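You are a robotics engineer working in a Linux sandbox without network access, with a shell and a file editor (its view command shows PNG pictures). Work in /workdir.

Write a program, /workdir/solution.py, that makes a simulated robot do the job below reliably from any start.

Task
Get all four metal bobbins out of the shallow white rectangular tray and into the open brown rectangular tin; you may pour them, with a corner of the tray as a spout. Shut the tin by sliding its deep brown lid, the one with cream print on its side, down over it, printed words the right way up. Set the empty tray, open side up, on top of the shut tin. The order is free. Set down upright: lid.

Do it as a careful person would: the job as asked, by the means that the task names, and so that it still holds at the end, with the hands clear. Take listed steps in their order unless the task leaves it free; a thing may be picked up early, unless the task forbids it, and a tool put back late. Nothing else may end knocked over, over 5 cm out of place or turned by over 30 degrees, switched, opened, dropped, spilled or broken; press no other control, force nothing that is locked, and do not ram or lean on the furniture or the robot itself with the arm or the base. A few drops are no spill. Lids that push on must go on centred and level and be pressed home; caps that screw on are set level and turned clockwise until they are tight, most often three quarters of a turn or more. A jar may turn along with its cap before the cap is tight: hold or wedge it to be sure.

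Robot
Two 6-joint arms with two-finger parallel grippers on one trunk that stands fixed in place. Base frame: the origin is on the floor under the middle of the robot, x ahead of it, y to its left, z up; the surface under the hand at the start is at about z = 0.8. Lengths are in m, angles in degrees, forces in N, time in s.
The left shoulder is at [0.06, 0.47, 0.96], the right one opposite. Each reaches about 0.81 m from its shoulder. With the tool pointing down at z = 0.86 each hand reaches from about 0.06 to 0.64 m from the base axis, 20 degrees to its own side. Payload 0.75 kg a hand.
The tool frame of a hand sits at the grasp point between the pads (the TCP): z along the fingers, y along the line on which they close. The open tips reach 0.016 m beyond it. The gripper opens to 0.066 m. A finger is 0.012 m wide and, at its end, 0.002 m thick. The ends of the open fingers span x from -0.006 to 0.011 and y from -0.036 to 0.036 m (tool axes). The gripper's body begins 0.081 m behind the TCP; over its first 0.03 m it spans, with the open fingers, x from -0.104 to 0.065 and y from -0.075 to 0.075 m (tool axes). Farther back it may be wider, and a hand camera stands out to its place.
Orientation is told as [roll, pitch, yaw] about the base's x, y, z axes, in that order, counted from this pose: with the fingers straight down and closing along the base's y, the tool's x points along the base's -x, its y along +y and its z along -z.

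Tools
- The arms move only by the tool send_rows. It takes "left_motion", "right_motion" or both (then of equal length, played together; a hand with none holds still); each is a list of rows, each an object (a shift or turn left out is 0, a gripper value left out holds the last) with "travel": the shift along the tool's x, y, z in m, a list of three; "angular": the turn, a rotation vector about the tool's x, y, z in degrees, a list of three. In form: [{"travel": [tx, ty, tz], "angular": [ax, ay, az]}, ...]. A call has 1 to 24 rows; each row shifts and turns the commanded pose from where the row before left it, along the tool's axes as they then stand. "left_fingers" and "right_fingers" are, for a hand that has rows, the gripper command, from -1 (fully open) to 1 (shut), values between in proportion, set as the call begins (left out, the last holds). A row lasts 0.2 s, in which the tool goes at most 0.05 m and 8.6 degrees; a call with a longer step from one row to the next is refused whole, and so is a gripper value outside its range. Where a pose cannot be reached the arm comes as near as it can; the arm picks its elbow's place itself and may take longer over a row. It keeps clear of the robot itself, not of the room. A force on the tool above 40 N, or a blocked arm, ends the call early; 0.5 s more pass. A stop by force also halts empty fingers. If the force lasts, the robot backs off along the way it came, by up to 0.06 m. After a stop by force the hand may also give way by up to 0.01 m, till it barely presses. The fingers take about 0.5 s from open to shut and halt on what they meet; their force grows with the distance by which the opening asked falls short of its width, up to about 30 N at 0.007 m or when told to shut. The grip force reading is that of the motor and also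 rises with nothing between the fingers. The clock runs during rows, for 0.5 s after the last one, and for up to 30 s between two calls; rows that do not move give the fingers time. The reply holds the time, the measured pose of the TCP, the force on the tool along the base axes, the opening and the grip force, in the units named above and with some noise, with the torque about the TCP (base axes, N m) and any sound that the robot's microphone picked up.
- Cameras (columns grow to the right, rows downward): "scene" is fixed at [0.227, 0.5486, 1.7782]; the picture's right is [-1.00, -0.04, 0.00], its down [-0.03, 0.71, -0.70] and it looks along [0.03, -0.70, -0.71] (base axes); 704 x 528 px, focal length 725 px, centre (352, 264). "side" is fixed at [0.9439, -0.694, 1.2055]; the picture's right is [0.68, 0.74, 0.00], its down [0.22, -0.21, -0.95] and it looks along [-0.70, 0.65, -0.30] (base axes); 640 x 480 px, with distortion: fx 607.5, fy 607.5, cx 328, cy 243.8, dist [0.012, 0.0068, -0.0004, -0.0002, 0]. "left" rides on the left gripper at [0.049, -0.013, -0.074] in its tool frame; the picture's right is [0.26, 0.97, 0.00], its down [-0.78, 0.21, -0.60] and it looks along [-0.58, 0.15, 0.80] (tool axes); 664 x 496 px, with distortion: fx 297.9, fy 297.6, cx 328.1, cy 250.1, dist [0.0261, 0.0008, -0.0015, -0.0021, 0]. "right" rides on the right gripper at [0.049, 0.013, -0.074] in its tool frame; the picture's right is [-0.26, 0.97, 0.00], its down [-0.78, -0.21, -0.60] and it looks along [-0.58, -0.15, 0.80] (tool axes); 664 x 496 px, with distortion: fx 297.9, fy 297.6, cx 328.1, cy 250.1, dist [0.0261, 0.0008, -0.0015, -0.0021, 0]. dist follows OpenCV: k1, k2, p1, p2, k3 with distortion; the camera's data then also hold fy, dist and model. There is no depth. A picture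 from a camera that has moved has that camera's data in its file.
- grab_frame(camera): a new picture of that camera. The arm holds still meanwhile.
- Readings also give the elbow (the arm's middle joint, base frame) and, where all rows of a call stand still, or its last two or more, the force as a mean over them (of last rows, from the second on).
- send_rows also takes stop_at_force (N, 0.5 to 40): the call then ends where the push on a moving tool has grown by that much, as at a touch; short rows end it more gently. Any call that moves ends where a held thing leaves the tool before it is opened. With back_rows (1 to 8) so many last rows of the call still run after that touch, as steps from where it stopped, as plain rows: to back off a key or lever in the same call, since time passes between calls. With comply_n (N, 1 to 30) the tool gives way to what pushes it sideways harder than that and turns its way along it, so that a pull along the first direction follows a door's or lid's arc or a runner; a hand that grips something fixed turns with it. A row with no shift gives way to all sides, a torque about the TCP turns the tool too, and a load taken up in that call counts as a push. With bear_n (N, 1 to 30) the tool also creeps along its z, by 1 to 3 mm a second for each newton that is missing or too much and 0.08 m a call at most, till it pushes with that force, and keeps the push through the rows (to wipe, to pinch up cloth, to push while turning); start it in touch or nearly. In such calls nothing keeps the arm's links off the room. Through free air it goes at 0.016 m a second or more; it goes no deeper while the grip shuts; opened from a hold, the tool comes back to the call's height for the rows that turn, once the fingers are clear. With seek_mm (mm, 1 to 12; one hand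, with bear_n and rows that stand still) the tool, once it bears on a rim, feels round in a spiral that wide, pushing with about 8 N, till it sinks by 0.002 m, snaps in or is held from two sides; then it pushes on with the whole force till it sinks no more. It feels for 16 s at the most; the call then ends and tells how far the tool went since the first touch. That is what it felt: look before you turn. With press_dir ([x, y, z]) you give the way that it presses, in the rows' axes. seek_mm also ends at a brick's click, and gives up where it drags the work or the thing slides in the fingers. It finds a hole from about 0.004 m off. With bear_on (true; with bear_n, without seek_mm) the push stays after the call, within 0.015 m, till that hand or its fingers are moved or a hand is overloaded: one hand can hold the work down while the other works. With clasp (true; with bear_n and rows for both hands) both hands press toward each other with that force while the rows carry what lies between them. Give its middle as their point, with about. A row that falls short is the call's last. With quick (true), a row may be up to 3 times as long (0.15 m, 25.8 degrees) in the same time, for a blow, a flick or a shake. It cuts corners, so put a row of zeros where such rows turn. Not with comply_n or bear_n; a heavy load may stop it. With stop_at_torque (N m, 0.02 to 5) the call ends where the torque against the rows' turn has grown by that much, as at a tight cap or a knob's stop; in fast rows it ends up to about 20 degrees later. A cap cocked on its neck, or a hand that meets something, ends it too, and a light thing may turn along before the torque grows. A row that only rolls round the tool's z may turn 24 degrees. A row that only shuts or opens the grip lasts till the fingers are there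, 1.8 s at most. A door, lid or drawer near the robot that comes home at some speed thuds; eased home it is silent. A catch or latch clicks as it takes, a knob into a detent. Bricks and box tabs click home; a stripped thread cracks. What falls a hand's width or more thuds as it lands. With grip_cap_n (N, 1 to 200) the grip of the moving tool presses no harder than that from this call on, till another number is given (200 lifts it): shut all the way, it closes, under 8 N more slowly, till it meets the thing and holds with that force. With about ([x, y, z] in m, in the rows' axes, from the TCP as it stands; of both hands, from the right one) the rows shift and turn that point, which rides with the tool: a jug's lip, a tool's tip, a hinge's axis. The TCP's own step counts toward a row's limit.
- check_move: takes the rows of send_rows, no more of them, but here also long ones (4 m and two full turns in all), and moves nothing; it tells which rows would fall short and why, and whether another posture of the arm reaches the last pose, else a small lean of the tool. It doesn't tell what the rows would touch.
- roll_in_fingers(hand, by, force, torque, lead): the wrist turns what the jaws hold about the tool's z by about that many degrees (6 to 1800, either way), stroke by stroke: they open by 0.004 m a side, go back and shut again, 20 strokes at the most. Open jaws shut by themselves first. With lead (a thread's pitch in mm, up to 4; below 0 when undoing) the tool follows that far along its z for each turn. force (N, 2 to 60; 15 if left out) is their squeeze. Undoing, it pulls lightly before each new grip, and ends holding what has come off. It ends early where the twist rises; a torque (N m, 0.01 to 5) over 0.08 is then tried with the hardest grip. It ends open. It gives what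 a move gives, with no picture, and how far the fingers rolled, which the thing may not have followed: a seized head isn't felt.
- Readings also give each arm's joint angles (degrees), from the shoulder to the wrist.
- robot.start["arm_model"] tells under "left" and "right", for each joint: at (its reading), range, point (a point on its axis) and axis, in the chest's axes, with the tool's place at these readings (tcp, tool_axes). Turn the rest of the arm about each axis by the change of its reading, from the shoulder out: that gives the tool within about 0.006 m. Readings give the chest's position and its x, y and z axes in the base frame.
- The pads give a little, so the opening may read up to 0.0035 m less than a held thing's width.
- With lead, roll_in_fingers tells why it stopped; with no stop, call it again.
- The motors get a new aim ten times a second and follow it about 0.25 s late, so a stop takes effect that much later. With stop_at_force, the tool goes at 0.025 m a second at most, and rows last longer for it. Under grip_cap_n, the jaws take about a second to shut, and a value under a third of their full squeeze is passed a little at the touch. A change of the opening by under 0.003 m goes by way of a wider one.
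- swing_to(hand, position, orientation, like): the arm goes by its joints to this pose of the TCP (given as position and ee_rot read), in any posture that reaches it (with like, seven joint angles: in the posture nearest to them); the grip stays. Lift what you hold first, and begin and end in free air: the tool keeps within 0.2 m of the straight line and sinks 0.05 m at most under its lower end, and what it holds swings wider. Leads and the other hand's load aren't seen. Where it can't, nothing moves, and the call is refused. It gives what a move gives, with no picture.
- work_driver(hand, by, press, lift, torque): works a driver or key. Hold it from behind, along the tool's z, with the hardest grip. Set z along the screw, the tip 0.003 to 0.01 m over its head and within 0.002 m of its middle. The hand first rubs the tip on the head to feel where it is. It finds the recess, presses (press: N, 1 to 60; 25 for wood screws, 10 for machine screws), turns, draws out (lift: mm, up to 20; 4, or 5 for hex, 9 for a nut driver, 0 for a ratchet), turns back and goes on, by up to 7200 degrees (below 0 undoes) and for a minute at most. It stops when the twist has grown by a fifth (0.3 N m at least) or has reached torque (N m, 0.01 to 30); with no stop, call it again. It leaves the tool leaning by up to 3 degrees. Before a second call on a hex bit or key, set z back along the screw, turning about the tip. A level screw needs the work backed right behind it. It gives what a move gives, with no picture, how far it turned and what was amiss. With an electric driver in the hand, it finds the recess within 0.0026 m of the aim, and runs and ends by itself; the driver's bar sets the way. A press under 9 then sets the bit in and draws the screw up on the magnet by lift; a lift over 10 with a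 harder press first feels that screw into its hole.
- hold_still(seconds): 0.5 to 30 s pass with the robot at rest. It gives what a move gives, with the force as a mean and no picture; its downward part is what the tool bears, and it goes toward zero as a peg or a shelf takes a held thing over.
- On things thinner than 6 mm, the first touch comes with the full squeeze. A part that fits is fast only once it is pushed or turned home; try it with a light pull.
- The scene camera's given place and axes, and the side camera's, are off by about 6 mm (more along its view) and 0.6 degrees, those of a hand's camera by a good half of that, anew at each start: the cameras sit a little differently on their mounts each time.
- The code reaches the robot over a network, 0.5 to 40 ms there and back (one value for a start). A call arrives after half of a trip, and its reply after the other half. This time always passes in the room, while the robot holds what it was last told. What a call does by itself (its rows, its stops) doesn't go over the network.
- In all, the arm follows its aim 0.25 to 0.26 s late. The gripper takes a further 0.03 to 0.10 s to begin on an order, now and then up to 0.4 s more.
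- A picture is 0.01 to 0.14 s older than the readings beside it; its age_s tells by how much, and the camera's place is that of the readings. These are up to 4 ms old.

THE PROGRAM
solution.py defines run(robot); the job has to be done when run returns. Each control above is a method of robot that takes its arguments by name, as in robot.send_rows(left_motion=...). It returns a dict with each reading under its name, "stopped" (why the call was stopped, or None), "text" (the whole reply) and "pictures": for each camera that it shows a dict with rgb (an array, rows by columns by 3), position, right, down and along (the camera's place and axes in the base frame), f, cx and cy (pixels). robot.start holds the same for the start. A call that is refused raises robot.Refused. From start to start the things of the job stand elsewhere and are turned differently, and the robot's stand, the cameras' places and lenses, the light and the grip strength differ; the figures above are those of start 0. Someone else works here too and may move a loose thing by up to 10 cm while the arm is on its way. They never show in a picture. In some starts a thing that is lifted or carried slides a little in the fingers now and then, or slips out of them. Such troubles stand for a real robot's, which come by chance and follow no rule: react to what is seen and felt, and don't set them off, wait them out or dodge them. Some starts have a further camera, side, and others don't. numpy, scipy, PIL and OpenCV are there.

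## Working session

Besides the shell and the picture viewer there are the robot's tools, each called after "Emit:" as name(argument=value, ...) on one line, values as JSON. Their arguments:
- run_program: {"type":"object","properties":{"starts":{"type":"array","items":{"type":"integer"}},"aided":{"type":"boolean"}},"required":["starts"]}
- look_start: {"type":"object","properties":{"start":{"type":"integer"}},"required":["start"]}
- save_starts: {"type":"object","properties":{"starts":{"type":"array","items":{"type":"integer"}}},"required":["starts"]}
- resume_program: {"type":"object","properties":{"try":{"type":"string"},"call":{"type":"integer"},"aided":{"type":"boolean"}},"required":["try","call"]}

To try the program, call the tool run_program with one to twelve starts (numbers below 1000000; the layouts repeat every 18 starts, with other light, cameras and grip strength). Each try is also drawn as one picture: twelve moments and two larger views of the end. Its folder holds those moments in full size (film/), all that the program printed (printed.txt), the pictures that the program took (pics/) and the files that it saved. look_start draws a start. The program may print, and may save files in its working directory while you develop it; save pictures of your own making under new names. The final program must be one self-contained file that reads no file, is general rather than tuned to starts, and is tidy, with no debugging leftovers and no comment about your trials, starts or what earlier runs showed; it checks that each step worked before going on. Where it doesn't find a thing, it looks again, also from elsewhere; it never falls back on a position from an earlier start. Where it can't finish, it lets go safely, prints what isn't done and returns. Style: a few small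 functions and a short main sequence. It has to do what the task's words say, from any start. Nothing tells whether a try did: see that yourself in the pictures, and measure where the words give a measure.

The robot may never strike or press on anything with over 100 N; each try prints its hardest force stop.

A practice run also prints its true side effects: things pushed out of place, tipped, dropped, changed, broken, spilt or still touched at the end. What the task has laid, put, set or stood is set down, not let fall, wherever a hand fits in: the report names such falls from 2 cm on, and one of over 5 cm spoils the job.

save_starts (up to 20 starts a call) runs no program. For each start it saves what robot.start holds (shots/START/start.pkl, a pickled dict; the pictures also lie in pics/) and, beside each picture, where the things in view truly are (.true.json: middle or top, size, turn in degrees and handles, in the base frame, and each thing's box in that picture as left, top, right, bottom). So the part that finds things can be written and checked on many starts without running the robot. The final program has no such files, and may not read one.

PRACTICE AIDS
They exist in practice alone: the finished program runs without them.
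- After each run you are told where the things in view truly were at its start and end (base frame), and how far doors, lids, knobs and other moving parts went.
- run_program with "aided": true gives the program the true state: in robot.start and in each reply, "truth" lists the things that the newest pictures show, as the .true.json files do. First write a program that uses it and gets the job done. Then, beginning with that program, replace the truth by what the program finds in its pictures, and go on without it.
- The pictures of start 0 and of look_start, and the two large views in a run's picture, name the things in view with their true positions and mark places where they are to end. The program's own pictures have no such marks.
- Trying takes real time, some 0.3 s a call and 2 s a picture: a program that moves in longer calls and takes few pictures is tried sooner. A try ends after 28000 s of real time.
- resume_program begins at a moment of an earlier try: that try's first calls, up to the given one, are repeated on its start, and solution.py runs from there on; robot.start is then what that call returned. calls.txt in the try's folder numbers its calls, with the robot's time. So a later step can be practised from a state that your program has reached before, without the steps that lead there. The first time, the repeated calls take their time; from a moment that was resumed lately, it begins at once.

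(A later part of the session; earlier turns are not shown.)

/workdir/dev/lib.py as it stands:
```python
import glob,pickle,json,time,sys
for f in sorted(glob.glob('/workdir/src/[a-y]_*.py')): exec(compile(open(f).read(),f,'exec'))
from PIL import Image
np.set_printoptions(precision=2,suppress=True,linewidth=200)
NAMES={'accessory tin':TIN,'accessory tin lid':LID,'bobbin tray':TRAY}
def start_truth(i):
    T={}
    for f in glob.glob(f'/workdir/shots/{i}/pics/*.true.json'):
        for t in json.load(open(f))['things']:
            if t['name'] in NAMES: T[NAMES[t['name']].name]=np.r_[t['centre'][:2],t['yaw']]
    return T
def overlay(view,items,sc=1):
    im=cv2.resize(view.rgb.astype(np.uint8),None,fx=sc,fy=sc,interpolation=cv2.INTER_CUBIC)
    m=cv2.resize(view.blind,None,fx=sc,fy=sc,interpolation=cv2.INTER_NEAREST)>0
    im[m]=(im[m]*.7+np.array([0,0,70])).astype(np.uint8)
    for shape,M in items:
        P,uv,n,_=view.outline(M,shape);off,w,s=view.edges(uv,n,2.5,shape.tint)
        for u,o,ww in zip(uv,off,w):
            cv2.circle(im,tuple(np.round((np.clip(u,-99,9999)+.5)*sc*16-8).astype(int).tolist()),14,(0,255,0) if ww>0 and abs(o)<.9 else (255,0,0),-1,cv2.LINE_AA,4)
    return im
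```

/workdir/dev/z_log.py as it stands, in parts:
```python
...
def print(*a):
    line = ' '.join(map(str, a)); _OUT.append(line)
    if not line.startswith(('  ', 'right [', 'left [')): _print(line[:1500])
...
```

Emit:
run_program(starts=[3006,3007,3008,3009,3010,3011,3012,3013,3014,3015,3016,3017])

```text
start 3006: the program ran to its end; ended at 269 s after 217 calls; force stops 0; side effects: none; picture: runs/041_start3006/film.png
truly, at the start (base frame, m): full bobbin middle [0.363, -0.077, 0.809], turned -90.0 degrees; accessory tin middle [0.324, -0.233, 0.837], turned -105.0 degrees; empty bobbin middle [0.363, -0.127, 0.809], turned -90.0 degrees; empty bobbin middle [0.397, -0.127, 0.809], turned -90.0 degrees; full bobbin middle [0.397, -0.077, 0.809], turned -90.0 degrees; accessory tin lid middle [0.358, -0.46, 0.837], turned -109.0 degrees; bobbin tray middle [0.38, -0.102, 0.806], turned -90.0 degrees; stitch length lever middle [0.775, 0.613, 1.101], turned to 0.0 degrees (shut 0.0, open 56.0); folding knee lever arm middle [0.701, 0.578, 0.851], turned to -0.0 degrees (shut 0.0, open 80.0); clutch knob middle [0.81, 0.515, 1.038], turned to 0.0 degrees (shut 0.0, open 60.0); hand wheel middle [0.81, 0.534, 1.037], turned to 0.0 degrees (shut 0.0, open 360.0); stitch width slider middle [0.754, 0.691, 1.033], slid to 0.0 (shut 0.0, open 0.062); leather panel middle [0.57, -0.4, 0.801], turned -87.0 degrees; leather wax tin middle [0.56, -0.55, 0.811], turned -90.0 degrees
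truly, at the end (base frame, m): accessory tin middle [0.33, -0.24, 0.837], turned -105.0 degrees; accessory tin lid middle [0.329, -0.24, 0.842], turned -105.0 degrees; bobbin tray middle [0.33, -0.243, 0.885], turned -106.0 degrees; leather panel middle [0.57, -0.4, 0.801], turned -87.0 degrees; leather wax tin middle [0.56, -0.55, 0.811], turned -90.0 degrees
truly, parts that move: stitch length lever turns from 0 (shut) to 56 (open) degrees: 0 at the start, 0 to 0 on the way, 0 at the end; folding knee lever arm turns from 0 (shut) to 80 (open) degrees: -0 at the start, -0 to -0 on the way, -0 at the end; clutch knob turns from 0 (shut) to 60 (open) degrees: 0 at the start, 0 to 0 on the way, 0 at the end; hand wheel turns from 0 (shut) to 360 (open) degrees: 0 at the start, 0 to 0 on the way, 0 at the end; stitch width slider slides from 0 (shut) to 62 (open) mm: 0 at the start, 0 to 0 on the way, 0 at the end

start 3007: the program ran to its end; ended at 341 s after 255 calls; force stops 0; side effects: none; picture: runs/041_start3007/film.png
truly, at the start (base frame, m): full bobbin middle [0.265, 0.185, 0.809], turned -90.0 degrees; accessory tin middle [0.357, -0.013, 0.837], turned 59.0 degrees; empty bobbin middle [0.265, 0.135, 0.809], turned -90.0 degrees; empty bobbin middle [0.299, 0.135, 0.809], turned -90.0 degrees; full bobbin middle [0.299, 0.185, 0.809], turned -90.0 degrees; accessory tin lid middle [0.394, -0.229, 0.837], turned 65.0 degrees; bobbin tray middle [0.282, 0.16, 0.806], turned -90.0 degrees; leather tab middle [0.462, 0.165, 0.801], turned -83.0 degrees; leather strap middle [0.477, 0.225, 0.801], turned -95.0 degrees; leather strap middle [0.482, 0.285, 0.801], turned -86.0 degrees; heavy thread spool middle [0.572,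 0.125, 0.822], turned -90.0 degrees; leather panel middle [0.57, -0.3, 0.801], turned -87.0 degrees
truly, at the end (base frame, m): accessory tin middle [0.367, -0.013, 0.837], turned 58.0 degrees; accessory tin lid middle [0.367, -0.012, 0.842], turned 58.0 degrees; bobbin tray middle [0.369, -0.014, 0.885], turned -121.0 degrees; leather strap middle [0.482, 0.285, 0.801], turned -86.0 degrees; leather wax tin middle [0.56, -0.45, 0.811], turned -90.0 degrees; leather strap middle [0.477, 0.225, 0.801], turned -95.0 degrees; leather panel middle [0.57, -0.3, 0.801], turned -87.0 degrees; sponge middle [0.57, -0.58, 0.816]; leather tab middle [0.462, 0.165, 0.801], turned -83.0 degrees
the fingers missed the bobbin

start 3008: the program ran to its end; ended at 328 s after 254 calls; force stops 0; side effects: none; picture: runs/041_start3008/film.png
truly, at the start (base frame, m): full bobbin middle [0.363, 0.263, 0.809], turned -90.0 degrees; accessory tin middle [0.298, 0.047, 0.837], turned 100.0 degrees; empty bobbin middle [0.363, 0.213, 0.809], turned -90.0 degrees; empty bobbin middle [0.397, 0.213, 0.809], turned -90.0 degrees; full bobbin middle [0.397, 0.263, 0.809], turned -90.0 degrees; accessory tin lid middle [0.482, -0.124, 0.837], turned 78.0 degrees; bobbin tray middle [0.38, 0.238, 0.806], turned -90.0 degrees; leather tab middle [0.56, 0.243, 0.801], turned -83.0 degrees
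truly, at the end (base frame, m): accessory tin middle [0.309, 0.058, 0.837], turned 99.0 degrees; accessory tin lid middle [0.308, 0.058, 0.842], turned 99.0 degrees; bobbin tray middle [0.309, 0.057, 0.885], turned -81.0 degrees; leather wax tin middle [0.56, -0.45, 0.811], turned -90.0 degrees; leather strap middle [0.58, 0.363, 0.801], turned -86.0 degrees; leather strap middle [0.575, 0.303, 0.801], turned -95.0 degrees; sponge middle [0.57, -0.58, 0.816]; leather tab middle [0.56, 0.243, 0.801], turned -83.0 degrees; leather panel middle [0.57, -0.3, 0.801], turned -87.0 degrees
the right hand met something

start 3009: the program ran to its end; ended at 318 s after 245 calls; force stops 0; side effects: none; picture: runs/041_start3009/film.png
truly, at the start (base frame, m): full bobbin middle [0.363, 0.26, 0.809], turned -90.0 degrees; accessory tin middle [0.441, 0.055, 0.837], turned 59.0 degrees; empty bobbin middle [0.363, 0.21, 0.809], turned -90.0 degrees; empty bobbin middle [0.397, 0.21, 0.809], turned -90.0 degrees; full bobbin middle [0.397, 0.26, 0.809], turned -90.0 degrees; accessory tin lid middle [0.382, -0.185, 0.837], turned -98.0 degrees; bobbin tray middle [0.38, 0.235, 0.806], turned -90.0 degrees; leather tab middle [0.56, 0.24, 0.801], turned -83.0 degrees
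truly, at the end (base frame, m): accessory tin middle [0.452, 0.057, 0.837], turned 59.0 degrees; accessory tin lid middle [0.452, 0.057, 0.842], turned -121.0 degrees; bobbin tray middle [0.454, 0.055, 0.885], turned -121.0 degrees; leather wax tin middle [0.56, -0.45, 0.811], turned -90.0 degrees; leather strap middle [0.58, 0.36, 0.801], turned -86.0 degrees; leather strap middle [0.575, 0.3, 0.801], turned -95.0 degrees; leather panel middle [0.57, -0.3, 0.801], turned -87.0 degrees; sponge middle [0.57, -0.58, 0.816]; leather tab middle [0.56, 0.24, 0.801], turned -83.0 degrees
the fingers missed the bobbin

start 3010: the program ran to its end; ended at 315 s after 233 calls; force stops 0; side effects: none; picture: runs/041_start3010/film.png
truly, at the start (base frame, m): full bobbin middle [0.363, 0.117, 0.809], turned -90.0 degrees; accessory tin middle [0.432, -0.048, 0.837], turned -150.0 degrees; empty bobbin middle [0.363, 0.067, 0.809], turned -90.0 degrees; empty bobbin middle [0.397, 0.067, 0.809], turned -90.0 degrees; full bobbin middle [0.397, 0.117, 0.809], turned -90.0 degrees; accessory tin lid middle [0.414, -0.22, 0.837], turned 129.0 degrees; bobbin tray middle [0.38, 0.092, 0.806], turned -90.0 degrees; leather panel middle [0.57, -0.25, 0.801], turned -87.0 degrees; leather tab middle [0.56, 0.097, 0.801], turned -83.0 degrees; leather strap middle [0.575, 0.157, 0.801], turned -95.0 degrees; leather strap middle [0.58, 0.217, 0.801], turned -86.0 degrees; leather wax tin middle [0.56, -0.4, 0.811], turned -90.0 degrees
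truly, at the end (base frame, m): accessory tin middle [0.434, -0.04, 0.837], turned -150.0 degrees; accessory tin lid middle [0.434, -0.04, 0.842], turned -150.0 degrees; bobbin tray middle [0.436, -0.043, 0.885], turned -149.0 degrees; leather wax tin middle [0.56, -0.4, 0.811], turned -90.0 degrees; sponge middle [0.57, -0.53, 0.816]; leather panel middle [0.57, -0.25, 0.801], turned -87.0 degrees; leather strap middle [0.58, 0.217, 0.801], turned -86.0 degrees

start 3011: the program ran to its end; ended at 309 s after 234 calls; force stops 0; side effects: none; picture: runs/041_start3011/film.png
truly, at the start (base frame, m): full bobbin middle [0.363, 0.226, 0.809], turned -90.0 degrees; accessory tin middle [0.365, -0.013, 0.837], turned -28.0 degrees; empty bobbin middle [0.363, 0.176, 0.809], turned -90.0 degrees; empty bobbin middle [0.397, 0.176, 0.809], turned -90.0 degrees; full bobbin middle [0.397, 0.226, 0.809], turned -90.0 degrees; accessory tin lid middle [0.441, -0.279, 0.837], turned -17.0 degrees; bobbin tray middle [0.38, 0.201, 0.806], turned -90.0 degrees; leather tab middle [0.56, 0.206, 0.801], turned -83.0 degrees; leather strap middle [0.575, 0.266, 0.801], turned -95.0 degrees; leather strap middle [0.58, 0.326, 0.801], turned -86.0 degrees; heavy thread spool middle [0.67, 0.166, 0.822], turned -90.0 degrees
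truly, at the end (base frame, m): accessory tin middle [0.363, 0.0, 0.837], turned -28.0 degrees; accessory tin lid middle [0.362, 0.0, 0.842], turned -28.0 degrees; bobbin tray middle [0.363, -0.003, 0.885], turned 152.0 degrees; leather wax tin middle [0.56, -0.5, 0.811], turned -90.0 degrees; leather panel middle [0.57, -0.35, 0.801], turned -87.0 degrees; leather strap middle [0.58, 0.326, 0.801], turned -86.0 degrees; leather strap middle [0.575, 0.266, 0.801], turned -95.0 degrees; leather tab middle [0.56, 0.206, 0.801], turned -83.0 degrees; sponge middle [0.57, -0.63, 0.816]

start 3012: the program ran to its end; ended at 447 s after 373 calls; force stops 0; side effects: bobbin tray tipped; bobbin tray was dropped, not set down; picture: runs/041_start3012/film.png
truly, at the start (base frame, m): full bobbin middle [0.285, 0.085, 0.809], turned -90.0 degrees; accessory tin middle [0.412, -0.218, 0.837], turned 43.0 degrees; empty bobbin middle [0.285, 0.035, 0.809], turned -90.0 degrees; empty bobbin middle [0.319, 0.035, 0.809], turned -90.0 degrees; full bobbin middle [0.319, 0.085, 0.809], turned -90.0 degrees; accessory tin lid middle [0.343, -0.411, 0.837], turned 17.0 degrees; bobbin tray middle [0.302, 0.06, 0.806], turned -90.0 degrees; leather tab middle [0.482, 0.065, 0.801], turned -83.0 degrees; leather strap middle [0.497, 0.125, 0.801], turned -95.0 degrees; leather strap middle [0.502, 0.185, 0.801], turned -86.0 degrees; heavy thread spool middle [0.592, 0.025, 0.822], turned -90.0 degrees; leather panel middle [0.57, -0.4, 0.801], turned -87.0 degrees
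truly, at the end (base frame, m): 
the fingers missed the bobbin
stopped in row 6 (right hand): the held thing left the tool; the commanded pose is now the measured one
the right hand met something
the right hand met something
the right hand met something
the right hand met something
the right hand met something
the right hand met something
the right hand met something
the right hand met something
the right hand met something
the right hand met something
the right hand met something
not done: stack the tray

start 3013: the program ran to its end; ended at 315 s after 233 calls; force stops 0; side effects: none; picture: runs/041_start3013/film.png
truly, at the start (base frame, m): full bobbin middle [0.293, 0.135, 0.809], turned -90.0 degrees; accessory tin middle [0.421, 0.003, 0.837], turned -110.0 degrees; empty bobbin middle [0.293, 0.085, 0.809], turned -90.0 degrees; empty bobbin middle [0.327, 0.085, 0.809], turned -90.0 degrees; full bobbin middle [0.327, 0.135, 0.809], turned -90.0 degrees; accessory tin lid middle [0.392, -0.233, 0.837], turned 134.0 degrees; bobbin tray middle [0.31, 0.11, 0.806], turned -90.0 degrees; leather tab middle [0.49, 0.115, 0.801], turned -83.0 degrees; leather strap middle [0.505, 0.175, 0.801], turned -95.0 degrees; leather strap middle [0.51, 0.235, 0.801], turned -86.0 degrees; heavy thread spool middle [0.6, 0.075, 0.822], turned -90.0 degrees
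truly, at the end (base frame, m): accessory tin middle [0.431, 0.004, 0.837], turned -110.0 degrees; accessory tin lid middle [0.431, 0.005, 0.842], turned -110.0 degrees; bobbin tray middle [0.432, 0.005, 0.885], turned -109.0 degrees; leather strap middle [0.51, 0.235, 0.801], turned -86.0 degrees; leather wax tin middle [0.61, -0.5, 0.811], turned -90.0 degrees; leather panel middle [0.62, -0.35, 0.801], turned -87.0 degrees; leather strap middle [0.505, 0.175, 0.801], turned -95.0 degrees

start 3014: the program ran to its end; ended at 300 s after 230 calls; force stops 0; side effects: none; picture: runs/041_start3014/film.png
truly, at the start (base frame, m): full bobbin middle [0.363, 0.186, 0.809], turned -90.0 degrees; accessory tin middle [0.399, 0.031, 0.837], turned 89.0 degrees; empty bobbin middle [0.363, 0.136, 0.809], turned -90.0 degrees; empty bobbin middle [0.397, 0.136, 0.809], turned -90.0 degrees; full bobbin middle [0.397, 0.186, 0.809], turned -90.0 degrees; accessory tin lid middle [0.404, -0.162, 0.837], turned 115.0 degrees; bobbin tray middle [0.38, 0.161, 0.806], turned -90.0 degrees; leather strap middle [0.575, 0.226, 0.801], turned -95.0 degrees; leather strap middle [0.58, 0.286, 0.801], turned -86.0 degrees; leather tab middle [0.56, 0.166, 0.801], turned -83.0 degrees; heavy thread spool middle [0.67, 0.126, 0.822], turned -90.0 degrees
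truly, at the end (base frame, m): accessory tin middle [0.41, 0.028, 0.837], turned 94.0 degrees; accessory tin lid middle [0.41, 0.028, 0.842], turned 94.0 degrees; bobbin tray middle [0.41, 0.038, 0.885], turned -92.0 degrees; leather wax tin middle [0.56, -0.5, 0.811], turned -90.0 degrees; leather panel middle [0.57, -0.35, 0.801], turned -87.0 degrees; leather strap middle [0.58, 0.286, 0.801], turned -86.0 degrees; sponge middle [0.57, -0.63, 0.816]; leather strap middle [0.575, 0.226, 0.801], turned -95.0 degrees

start 3015: the program ran to its end; ended at 336 s after 258 calls; force stops 0; side effects: none; picture: runs/041_start3015/film.png
truly, at the start (base frame, m): full bobbin middle [0.363, 0.206, 0.809], turned -90.0 degrees; accessory tin middle [0.433, -0.012, 0.837], turned -171.0 degrees; empty bobbin middle [0.363, 0.156, 0.809], turned -90.0 degrees; empty bobbin middle [0.397, 0.156, 0.809], turned -90.0 degrees; full bobbin middle [0.397, 0.206, 0.809], turned -90.0 degrees; accessory tin lid middle [0.398, -0.2, 0.837], turned -147.0 degrees; bobbin tray middle [0.38, 0.181, 0.806], turned -90.0 degrees; leather tab middle [0.56, 0.186, 0.801], turned -83.0 degrees; leather strap middle [0.575, 0.246, 0.801], turned -95.0 degrees; leather strap middle [0.58, 0.306, 0.801], turned -86.0 degrees; heavy thread spool middle [0.67, 0.146, 0.822], turned -90.0 degrees
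truly, at the end (base frame, m): accessory tin middle [0.426, -0.004, 0.837], turned -171.0 degrees; accessory tin lid middle [0.426, -0.004, 0.842], turned -171.0 degrees; bobbin tray middle [0.426, -0.007, 0.885], turned -172.0 degrees; leather panel middle [0.57, -0.4, 0.801], turned -87.0 degrees; leather wax tin middle [0.56, -0.55, 0.811], turned -90.0 degrees; leather strap middle [0.58, 0.306, 0.801], turned -86.0 degrees; leather strap middle [0.575, 0.246, 0.801], turned -95.0 degrees; leather tab middle [0.56, 0.186, 0.801], turned -83.0 degrees
truly, parts that move: knee lever turns from 0 (shut) to 12 (open) degrees: -0 at the start, -0 to -0 on the way, -0 at the end
the fingers missed the bobbin

start 3016: the program ran to its end; ended at 269 s after 218 calls; force stops 0; side effects: none; picture: runs/041_start3016/film.png
truly, at the start (base frame, m): full bobbin middle [0.413, -0.017, 0.809], turned -90.0 degrees; accessory tin middle [0.37, -0.166, 0.837], turned 148.0 degrees; empty bobbin middle [0.413, -0.067, 0.809], turned -90.0 degrees; empty bobbin middle [0.447, -0.067, 0.809], turned -90.0 degrees; full bobbin middle [0.447, -0.017, 0.809], turned -90.0 degrees; accessory tin lid middle [0.355, -0.31, 0.837], turned -8.0 degrees; bobbin tray middle [0.43, -0.042, 0.806], turned -90.0 degrees; leather panel middle [0.62, -0.35, 0.801], turned -87.0 degrees; leather tab middle [0.61, -0.037, 0.801], turned -83.0 degrees; leather strap middle [0.625, 0.023, 0.801], turned -95.0 degrees; leather strap middle [0.63, 0.083, 0.801], turned -86.0 degrees; leather wax tin middle [0.61, -0.5, 0.811], turned -90.0 degrees
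truly, at the end (base frame, m): full bobbin middle [0.357, -0.151, 0.82], turned -47.0 degrees; accessory tin middle [0.37, -0.157, 0.837], turned 148.0 degrees; empty bobbin middle [0.359, -0.148, 0.809], turned -32.0 degrees; empty bobbin middle [0.382, -0.164, 0.809], turned -32.0 degrees; full bobbin middle [0.381, -0.163, 0.82], turned -47.0 degrees; accessory tin lid middle [0.371, -0.157, 0.842], turned -32.0 degrees; bobbin tray middle [0.371, -0.156, 0.885], turned 147.0 degrees; leather wax tin middle [0.61, -0.5, 0.811], turned -90.0 degrees; leather panel middle [0.62, -0.35, 0.801], turned -87.0 degrees

start 3017: the program ran to its end; ended at 275 s after 218 calls; force stops 0; side effects: none; picture: runs/041_start3017/film.png
truly, at the start (base frame, m): full bobbin middle [0.363, -0.006, 0.809], turned -90.0 degrees; accessory tin middle [0.275, -0.243, 0.837], turned 59.0 degrees; empty bobbin middle [0.363, -0.056, 0.809], turned -90.0 degrees; empty bobbin middle [0.397, -0.056, 0.809], turned -90.0 degrees; full bobbin middle [0.397, -0.006, 0.809], turned -90.0 degrees; accessory tin lid middle [0.467, -0.346, 0.837], turned -88.0 degrees; bobbin tray middle [0.38, -0.031, 0.806], turned -90.0 degrees; leather wax tin middle [0.56, -0.45, 0.811], turned -90.0 degrees; leather panel middle [0.57, -0.3, 0.801], turned -87.0 degrees; sponge middle [0.57, -0.58, 0.816]; clutch knob middle [0.81, 0.615, 1.038], turned to 0.0 degrees (shut 0.0, open 60.0); folding knee lever arm middle [0.701, 0.678, 0.851], turned to -0.0 degrees (shut 0.0, open 80.0); hand wheel middle [0.81, 0.634, 1.037], turned to 0.0 degrees (shut 0.0, open 360.0)
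truly, at the end (base frame, m): accessory tin middle [0.283, -0.251, 0.837], turned 61.0 degrees; accessory tin lid middle [0.282, -0.25, 0.842], turned -119.0 degrees; bobbin tray middle [0.284, -0.254, 0.885], turned -120.0 degrees; leather wax tin middle [0.56, -0.45, 0.811], turned -90.0 degrees; sponge middle [0.57, -0.58, 0.816]; leather panel middle [0.57, -0.3, 0.801], turned -87.0 degrees
truly, parts that move: clutch knob turns from 0 (shut) to 60 (open) degrees: 0 at the start, 0 to 0 on the way, 0 at the end; folding knee lever arm turns from 0 (shut) to 80 (open) degrees: -0 at the start, -0 to -0 on the way, -0 at the end; hand wheel turns from 0 (shut) to 360 (open) degrees: 0 at the start, 0 to 0 on the way, 0 at the end
```

View /workdir/runs/041_start3012/film.png

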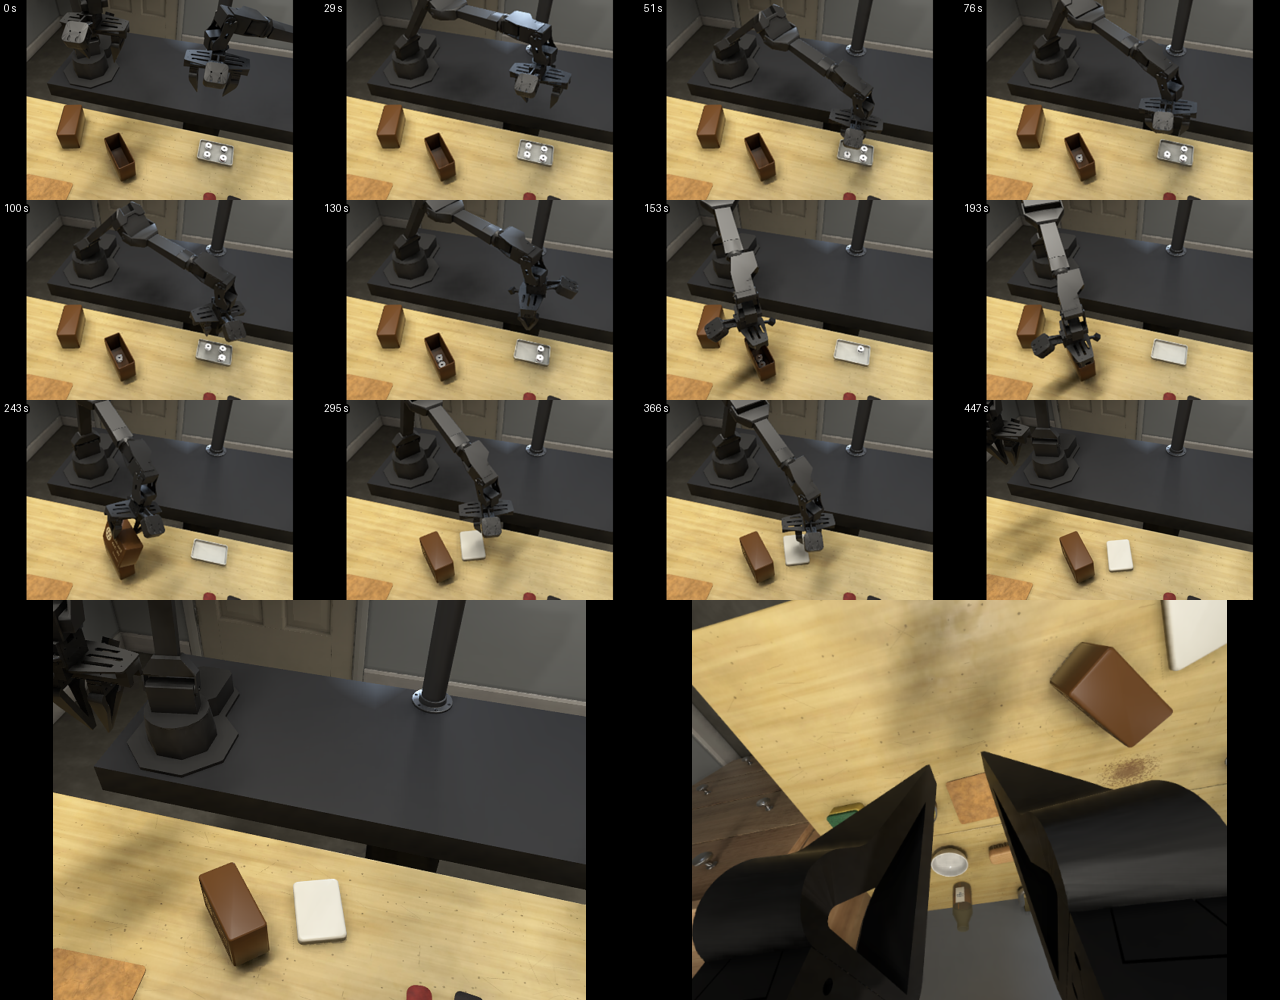

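```bash
cd /workdir; sed -n 185,262p runs/041_start3012/calls.txt | cut -c1-160 | paste - - - | column -t -s$'\t'; ls runs/041_start3012/pics/*.png | xargs -n1 basename | tr '\n' ' '; cat dev/mont.py; cat dev/ends2.py
```

```text
000_left.png 000_right.png 000_scene.png 000_side.png 004_right.png 006_right.png 009_right.png 011_right.png 014_right.png 017_right.png 020_right.png 022_right.png 039_right.png 048_right.png 056_right.png 059_right.png 077_right.png 079_right.png 096_right.png 104_right.png 112_right.png 114_right.png 130_right.png 138_right.png 146_right.png 148_right.png 165_right.png 173_right.png 180_right.png 183_right.png 185_right.png 187_right.png 201_right.png 203_right.png 234_right.png 236_scene.png 237_side.png 239_right.png 260_right.png 262_right.png 276_right.png 290_right.png 304_right.png 318_right.png 331_right.png 345_right.png 359_right.png 372_right.png 386_right.png 400_right.png import sys
from PIL import Image, ImageDraw
def mont(files,out,cols=3,scale=1.0,crop=None,labels=None):
    ims=[Image.open(f).convert('RGB') for f in files]
    if crop: ims=[i.crop(crop) for i in ims]
    ims=[i.resize((int(i.width*scale),int(i.height*scale)),Image.LANCZOS) for i in ims]
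    w=max(i.width for i in ims);h=max(i.height for i in ims)
    rows=(len(ims)+cols-1)//cols
    M=Image.new('RGB',(w*cols,h*rows))
    for k,i in enumerate(ims):
        ImageDraw.Draw(i).text((3,3),labels[k] if labels else files[k][-28:],fill=(255,255,0))
        M.paste(i,((k%cols)*w,(k//cols)*h))
    M.save(out)
if __name__=='__main__':
    mont(sys.argv[4:],sys.argv[1],int(sys.argv[2]),float(sys.argv[3]))
import sys,glob,numpy as np,cv2
ims=[]
for run in sys.argv[1:]:
    im=cv2.imread(run+'/film.png')[600:1000,53:586];im=cv2.resize(im,(480,360),interpolation=cv2.INTER_AREA)
    cv2.putText(im,run.split('start')[-1],(5,350),0,.8,(0,255,255),2);ims.append(im)
while len(ims)%3: ims.append(ims[0]*0)
cv2.imwrite('/tmp/ends.png',np.vstack([np.hstack(ims[i:i+3]) for i in range(0,len(ims),3)]))bash: column: command not found
```

```bash
cd /workdir && sed -n 205,245p runs/041_start3012/calls.txt | cut -c1-100 | paste - - - -; cd runs/041_start3012/pics; python3 /workdir/dev/mont.py /tmp/a.png 2 1 239_right.png 260_right.png 262_right.png 276_right.png; cat /workdir/dev/sab7.py | head -60
```

```text
205 264.4 s grab_frame	206 267.9 s send_rows	207 267.9 s grab_frame	208 269.7 s send_rows
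209 270.8 s send_rows	210 271.9 s send_rows	211 273.1 s send_rows	212 274.0 s send_rows
213 275.0 s send_rows	214 275.9 s send_rows	215 277.0 s send_rows	216 278.2 s send_rows
217 279.3 s send_rows	218 280.1 s send_rows	219 282.1 s send_rows	220 282.8 s send_rows
221 283.7 s send_rows	222 284.9 s send_rows	223 285.8 s send_rows	224 287.6 s send_rows
225 288.8 s send_rows	226 290.4 s send_rows	227 290.4 s grab_frame	228 292.5 s send_rows
229 292.6 s grab_frame	230 293.6 s send_rows	231 294.7 s send_rows	232 295.8 s send_rows
233 297.0 s send_rows	234 297.9 s send_rows	235 298.9 s send_rows	236 299.8 s send_rows
237 301.1 s send_rows	238 302.3 s send_rows	239 303.4 s send_rows	240 304.5 s send_rows
241 305.6 s send_rows	242 305.6 s grab_frame	243 306.6 s send_rows	244 308.2 s send_rows
245 309.1 s send_rows			


_K = dict(n=0)
def _state(cell):
    t = _ST['spy'].truth.get(_N['lid']); return t and (t['centre'], t['yaw'], t['tilt'])
_take = take
def take(cell, box, base, paths):
    arm = _take(cell, box, base, paths)
    if box is LID and base is TIN:
        if _K['n'] == 2: put_back(cell, arm); raise KeyError
        _K['n'] += 1
        if _K['n'] <= 2:
            fetch(cell, LID, KEELED); cell.mishaps = 0; raise Trouble('SAB laid')
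        if False:
            plan = cell.choose(placings(arm, arm.held, cell.world.pose(base), paths), '')
            if _K['n'] == 3: cell.confirm(arm, base, plan.poses[1])
            arm.send([arm.aim], .02, OPEN); cell.unload(arm); cell.robot.hold_still(seconds=2); cell.mishaps = 0
            raise Trouble(f'SAB dropped at {cell.world.place(LID)}')
    return arm
_locate = Cell.locate
def _spy_locate(s, box):
    try: return _locate(s, box)
    finally:
        if box in LID_FORMS: print('LOC', _ST['spy'].n, [k for k, f in enumerate(LID_FORMS) if f in s.world.levels], s.world.place(LID), _state(s))
Cell.locate = _spy_locate
def _sab(robot):
    cell = Cell(robot); cell.know(LID, TIN, TRAY); cell.mishaps = 0
    def step(cell):
        if _K.get('t', 0) > 10: raise KeyError
        _K['t'] = _K.get('t', 0) + 1
        if cell.mishaps > 9: raise KeyError
        shut_tin(cell)
    persist(cell, step, LID); finish(cell)
_run = _sab

_creep2 = Arm.creep
def _c2(s, goal):
    _creep2(s, goal)
    if _K.get('d') is not None: _K['d'].append(f"{_state(None)[2]}/{(s.pose()[2,3]-goal[2,3])*1000:.0f}/{s.push:.0f}")
Arm.creep = _c2
_drag = Arm.drag
def _d2(s, goals):
    _K['d'] = []
    try: _drag(s, goals)
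    finally: print('DRAG', *_K['d'][2:]); _K['d'] = None
Arm.drag = _d2
```

View /tmp/a.png

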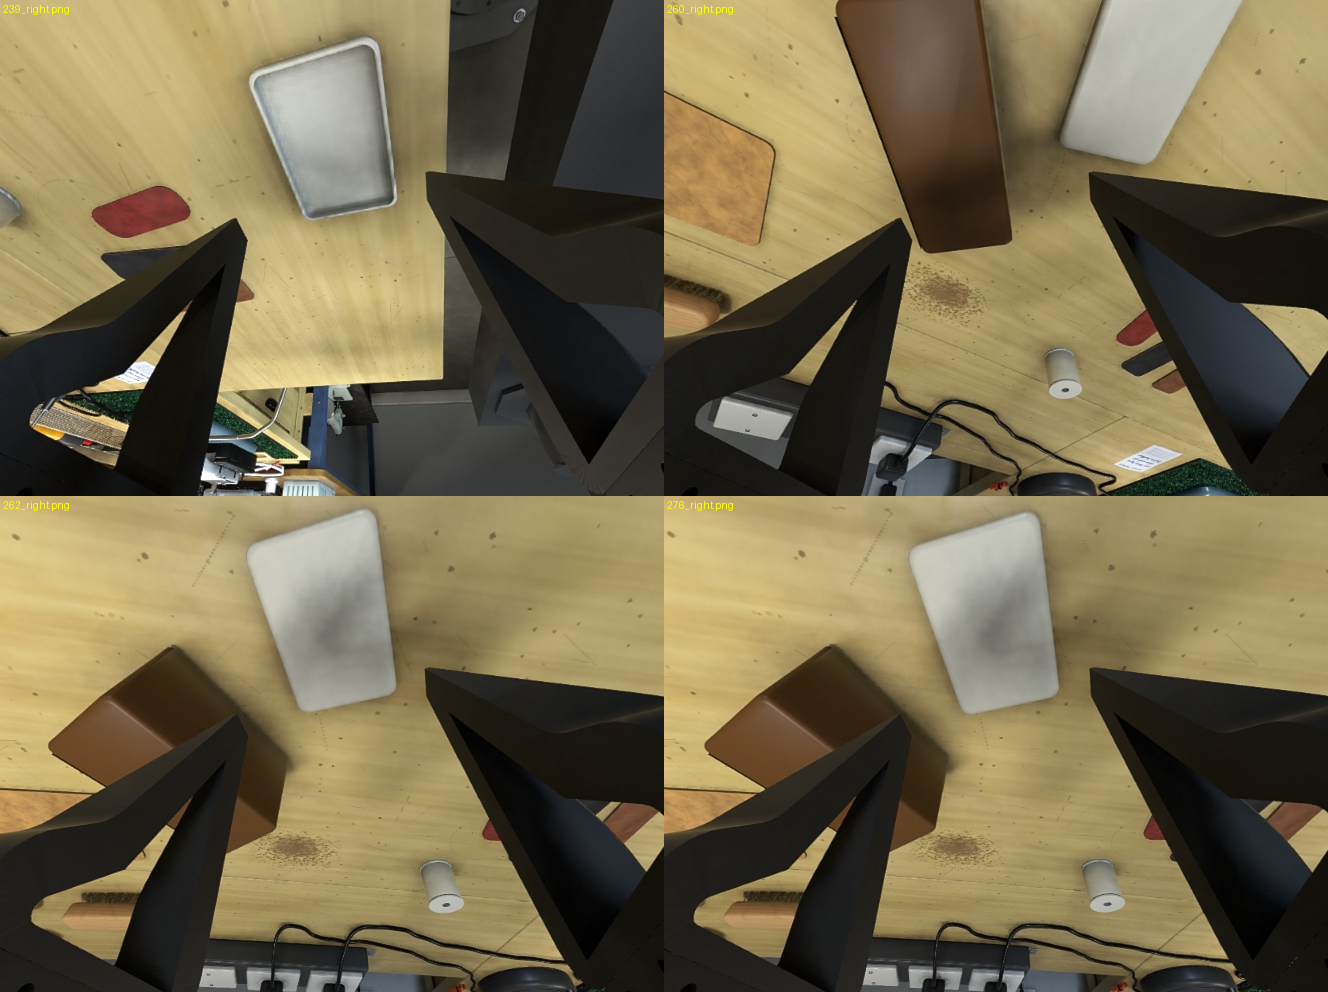

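```bash
cd /workdir && ls -t dev | head -12; ls -t runs | head -40 | tr '\n' ' '; for r in runs/03[1-8]*; do echo $r; done | head -3; tail -40 runs/036*/solution.py | cut -c1-200; ls runs/036*/ runs/041_start3012
```

```text
final_v8.py
c4.py
c3.py
final_v7.py
c2.py
logs.py
c1.py
replay3.py
replay4.py
replay2.py
replay.py
hookerr.py
041_start3012 041_start3008 041_start3015 041_start3007 041_start3010 041_start3013 041_start3009 041_start3011 041_start3014 041_start3006 041_start3017 041_start3016 040_start185 040_start183 040_start184 039_start182 039_start177 039_start176 039_start183 038_start2001 037_start2001 036_start2001 035_start2001 034_start2001 033_start2001 032_start2001 031_start2001 030_start2001 030_start2007 030_start2000 030_start2004 030_start2002 030_start2011 030_start2010 030_start2008 030_start2003 030_start2005 030_start2009 030_start2006 029_start1025 runs/031_start2001
runs/032_start2001
runs/033_start2001
def run(robot):
    s = robot.start
    print({k: s[k] for k in s if k.startswith('right') and 'allow' not in k})
    for t in robot.grab_frame(camera='scene').get('truth') or []:
        if 'lid' in t['name']: print(t['centre'], t['tilt'])
    r = robot.hold_still(seconds=2)
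    print({k: r[k] for k in r if k.startswith('right') and 'allow' not in k})
runs/036_start2001/:
calls.txt
film
film.png
pics
printed.txt
solution.py

runs/041_start3012:
calls.txt
film
film.png
pics
printed.txt
solution.py
```

```bash
cd /workdir && cat dev/logs.py | head -40; cat dev/replay4.py | head -60; ls runs/*/log.pkl | wc -l; grep -h "tray middle\|tin middle" -o /dev/null; python3 - <<'E'
import json,glob
for s in range(18):
    for f in glob.glob(f'/workdir/shots/{s}/pics/000_scene.true.json'):
        t=json.load(open(f)); t=t if isinstance(t,list) else t.get('things',t)
        d={x['name']:x for x in t}
        print(s,[(n,d[n]['centre'][:2],d[n].get('yaw')) for n in ('accessory tin','bobbin tray','accessory tin lid') if n in d],[ (n,d[n]['centre'][:2]) for n in ('leather panel','leather tab') if n in d])
E
```

```text
exec(open('/workdir/dev/lib.py').read())
BOX={b.name:b for b in (TIN,LID,TRAY)}
def load_log(run):
    s,L=pickle.load(open(run+'/log.pkl','rb'));K={h:Chain(s,h) for h in('left','right')}
    for e in L:
        W=World();W.x,W.P=e['x'].copy(),e['P'].copy();W.levels={BOX[n]:l for n,l in e['levels'].items()}
        pic=dict(e['picture'],rgb=cv2.imdecode(e['jpg'],1))
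        arm=None if e['q'] is None else SimpleNamespace(hand=e['camera'],chain=K[e['camera']],q=e['q'],load=e['load'] and {'lid':LID,'tray':TRAY,'bobbin':BOBBIN}[e['load'][0]])
        e['view']=View(e['camera'],pic,arm);e['W']=W;e['arm']=arm
    return s,L
BOX['bobbin']=BOBBIN
def prepared(L,k):
    e=L[k];v=e['view'];W=L[min(k+1,len(L)-1)]['W'];items=[]
    if e['arm']:
        M=inv(W.mount(v))
        for part in Fingers(e['width']).parts: v.cover(M,part)
    lv=dict(e['W'].levels);lv.update(W.levels);W=copy.copy(W);W.levels=lv
    if e['load']:
        b=BOX[e['load'][0]];nxt=L[min(k+1,len(L)-1)]['load'];held=e['load'][1]
        if b is not BOBBIN: items.append((b,M@held))
    return e,v,W,items
exec(open('/workdir/dev/logs.py').read())
from multiprocessing import Pool
cv2.setNumThreads(1)
NM={'tin':'accessory tin','lid':'accessory tin lid','tray':'bobbin tray'}
_measure=World.measure;CFG={}
def measure(self,view,shape,model,names,reach,step=np.zeros(6),floor=None):
    if floor is None: floor=spreads(*CFG.get('floor',([.25,.25,.4],[.5,.5,.15])))
    return _measure(self,view,shape,model,names,reach,step,floor)
World.measure=measure
_absorb=World.absorb
def absorb(self,fit):
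    if 'soft' in CFG and sys._getframe(1).f_code.co_name=='spot':
        I=np.linalg.inv;seen=I(fit.spread)-I(fit.expected);blur=I(np.eye(6)+seen@np.diag(spreads(*CFG['soft'])**2))
        spread=I(I(fit.expected)+blur@seen);fit=copy.copy(fit);fit.step=spread@blur@I(fit.spread)@fit.step;fit.spread=spread
    _absorb(self,fit)
World.absorb=absorb
def replay(L,cfg,Wt=None):
    CFG.clear();CFG.update(cfg)
    W=World();cal=set();truth={};out=[];prev=None;res=[];seen=tried=0
    for k,e in enumerate(L):
        for t in e['things'] or []:
            if 'size' in t: truth[t['name']]=t
        if not e['arm']: continue
        v=copy.copy(e['view']);v.blind=v.blind.copy();nxt=L[min(k+1,len(L)-1)];W.forget('play',0);f=Fingers(e['width'])
        sl=W.slots[e['camera']+' joints'];W.P[sl,sl]+=(W.doubts[sl]*cfg.get('j',0))**2
        for b in W.levels: sl=W.slots[b.name];W.P[sl,sl]+=(W.doubts[sl]*cfg.get('b',0))**2
        if e['camera'] not in cal and e['width']>.06 and W.calibrate(v,f): cal.add(e['camera'])
        M=inv(W.mount(v))
        for part in f.parts: v.cover(M,part)
        load=e['load'] and BOX[e['load'][0]]
        if load:
            held=nxt['load'][1] if nxt['load'] and nxt['load'][0]==load.name else e['load'][1]
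            v.cover(M@held,load.rims,4);W.levels.pop(load,None)
            if load is BOBBIN and TRAY in W.levels and prev is not BOBBIN: W.forget('tray',W.place(TRAY))
        prev=load
        if load is BOBBIN and not nxt['load']:
            if cfg.get('loose',1): W.loosen(TIN)
            continue
        if load is LID and cfg.get('truth'): return W
        if load is LID: return np.array(res).reshape(-1,3)
        if cfg.get('truth'):
            for b in (TIN,LID,TRAY):
                t=next((t for t in e['things'] or [] if t['name']==NM[b.name] and 'size' in t),None)
                if not t: continue
                W.put(b,np.r_[t['centre'][:2],t['yaw']]);sl=W.slots[b.name];W.P[sl,sl]=np.array([.0004,.0004,.4])**2
                fit=W.measure_box(v,b)
                if sound(fit): W.absorb(fit)
            continue
        if load is LID:
            est=apply(v.arm.chain.forward(e['q']+W.joint_errors(v.arm,e['q']))@held,LID.size*UP/2)
            if truth[NM['lid']]['tilt']>14 and apart(truth[NM['lid']]['centre'],truth[NM['tin']]['centre'])<.06:
                d=np.r_[W.place(TIN)[:2]-truth[NM['tin']]['centre'][:2],0]-(est-truth[NM['lid']]['centre'])
                return np.r_[apply(spin(-W.place(TIN)[2]),d)*1000,seen]
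        for b in nxt['W'].levels:
            if b not in W.levels: W.spot(v,b,nxt['W'].place(b))
            else:
                mv=apart(nxt['W'].place(b),e['W'].place(b))>.012
                seen+=W.spot(v,b,radius=.13 if (b is TIN and load) or mv else 0)
        for eye,middle,radius,old in e.get('bobbins',[]):
            if radius<.03 and len(old):
111
0 [('accessory tin', [0.324, -0.233], -105.0), ('bobbin tray', [0.38, -0.102], -90.0), ('accessory tin lid', [0.358, -0.46], -109.0)] [('leather panel', [0.57, -0.4])]
1 [('accessory tin', [0.357, -0.013], 59.0), ('bobbin tray', [0.282, 0.16], -90.0), ('accessory tin lid', [0.394, -0.229], 65.0)] [('leather panel', [0.57, -0.3]), ('leather tab', [0.462, 0.165])]
2 [('accessory tin', [0.298, 0.047], 100.0), ('bobbin tray', [0.38, 0.238], -90.0), ('accessory tin lid', [0.482, -0.124], 78.0)] [('leather tab', [0.56, 0.243])]
3 [('accessory tin', [0.441, 0.055], 59.0), ('bobbin tray', [0.38, 0.235], -90.0), ('accessory tin lid', [0.382, -0.185], -98.0)] [('leather tab', [0.56, 0.24])]
4 [('accessory tin', [0.432, -0.048], -150.0), ('bobbin tray', [0.38, 0.092], -90.0), ('accessory tin lid', [0.414, -0.22], 129.0)] [('leather panel', [0.57, -0.25]), ('leather tab', [0.56, 0.097])]
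5 [('accessory tin', [0.365, -0.013], -28.0), ('bobbin tray', [0.38, 0.201], -90.0), ('accessory tin lid', [0.441, -0.279], -17.0)] [('leather tab', [0.56, 0.206])]
6 [('accessory tin', [0.412, -0.218], 43.0), ('bobbin tray', [0.302, 0.06], -90.0), ('accessory tin lid', [0.343, -0.411], 17.0)] [('leather tab', [0.482, 0.065])]
7 [('accessory tin', [0.421, 0.003], -110.0), ('bobbin tray', [0.31, 0.11], -90.0), ('accessory tin lid', [0.392, -0.233], 134.0)] [('leather tab', [0.49, 0.115])]
8 [('accessory tin', [0.399, 0.031], 89.0), ('bobbin tray', [0.38, 0.161], -90.0), ('accessory tin lid', [0.404, -0.162], 115.0)] [('leather tab', [0.56, 0.166])]
9 [('accessory tin', [0.433, -0.012], -171.0), ('bobbin tray', [0.38, 0.181], -90.0), ('accessory tin lid', [0.398, -0.2], -147.0)] [('leather tab', [0.56, 0.186])]
10 [('accessory tin', [0.37, -0.166], 148.0), ('bobbin tray', [0.43, -0.042], -90.0), ('accessory tin lid', [0.355, -0.31], -8.0)] [('leather panel', [0.62, -0.35]), ('leather tab', [0.61, -0.037])]
11 [('accessory tin', [0.275, -0.243], 59.0), ('bobbin tray', [0.38, -0.031], -90.0), ('accessory tin lid', [0.467, -0.346], -88.0)] [('leather panel', [0.57, -0.3])]
12 [('accessory tin', [0.379, -0.069], 133.0), ('bobbin tray', [0.28, 0.06], -90.0), ('accessory tin lid', [0.333, -0.317], 69.0)] [('leather tab', [0.46, 0.065])]
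13 [('accessory tin', [0.466, -0.186], 84.0), ('bobbin tray', [0.43, -0.049], -90.0), ('accessory tin lid', [0.353, -0.366], -1.0)] [('leather panel', [0.62, -0.4]), ('leather tab', [0.61, -0.044])]
14 [('accessory tin', [0.274, 0.004], 40.0), ('bobbin tray', [0.259, 0.16], -90.0), ('accessory tin lid', [0.316, -0.203], 20.0)] [('leather tab', [0.439, 0.165])]
15 [('accessory tin', [0.435, -0.228], -45.0), ('bobbin tray', [0.38, -0.015], -90.0), ('accessory tin lid', [0.372, -0.345], 166.0)] [('leather panel', [0.57, -0.4]), ('leather tab', [0.56, -0.01])]
16 [('accessory tin', [0.336, -0.052], -166.0), ('bobbin tray', [0.43, 0.121], -90.0), ('accessory tin lid', [0.501, -0.134], 116.0)] [('leather tab', [0.61, 0.126])]
17 [('accessory tin', [0.307, -0.12], -90.0), ('bobbin tray', [0.307, 0.06], -90.0), ('accessory tin lid', [0.401, -0.204], -96.0)] [('leather panel', [0.62, -0.4]), ('leather tab', [0.487, 0.065])]
```

Emit:
save_starts(starts=[3012])

```text
shots/3012: start.pkl, pics/000_scene.true.json, pics/000_right.true.json, pics/000_left.true.json, pics/000_side.true.json
```

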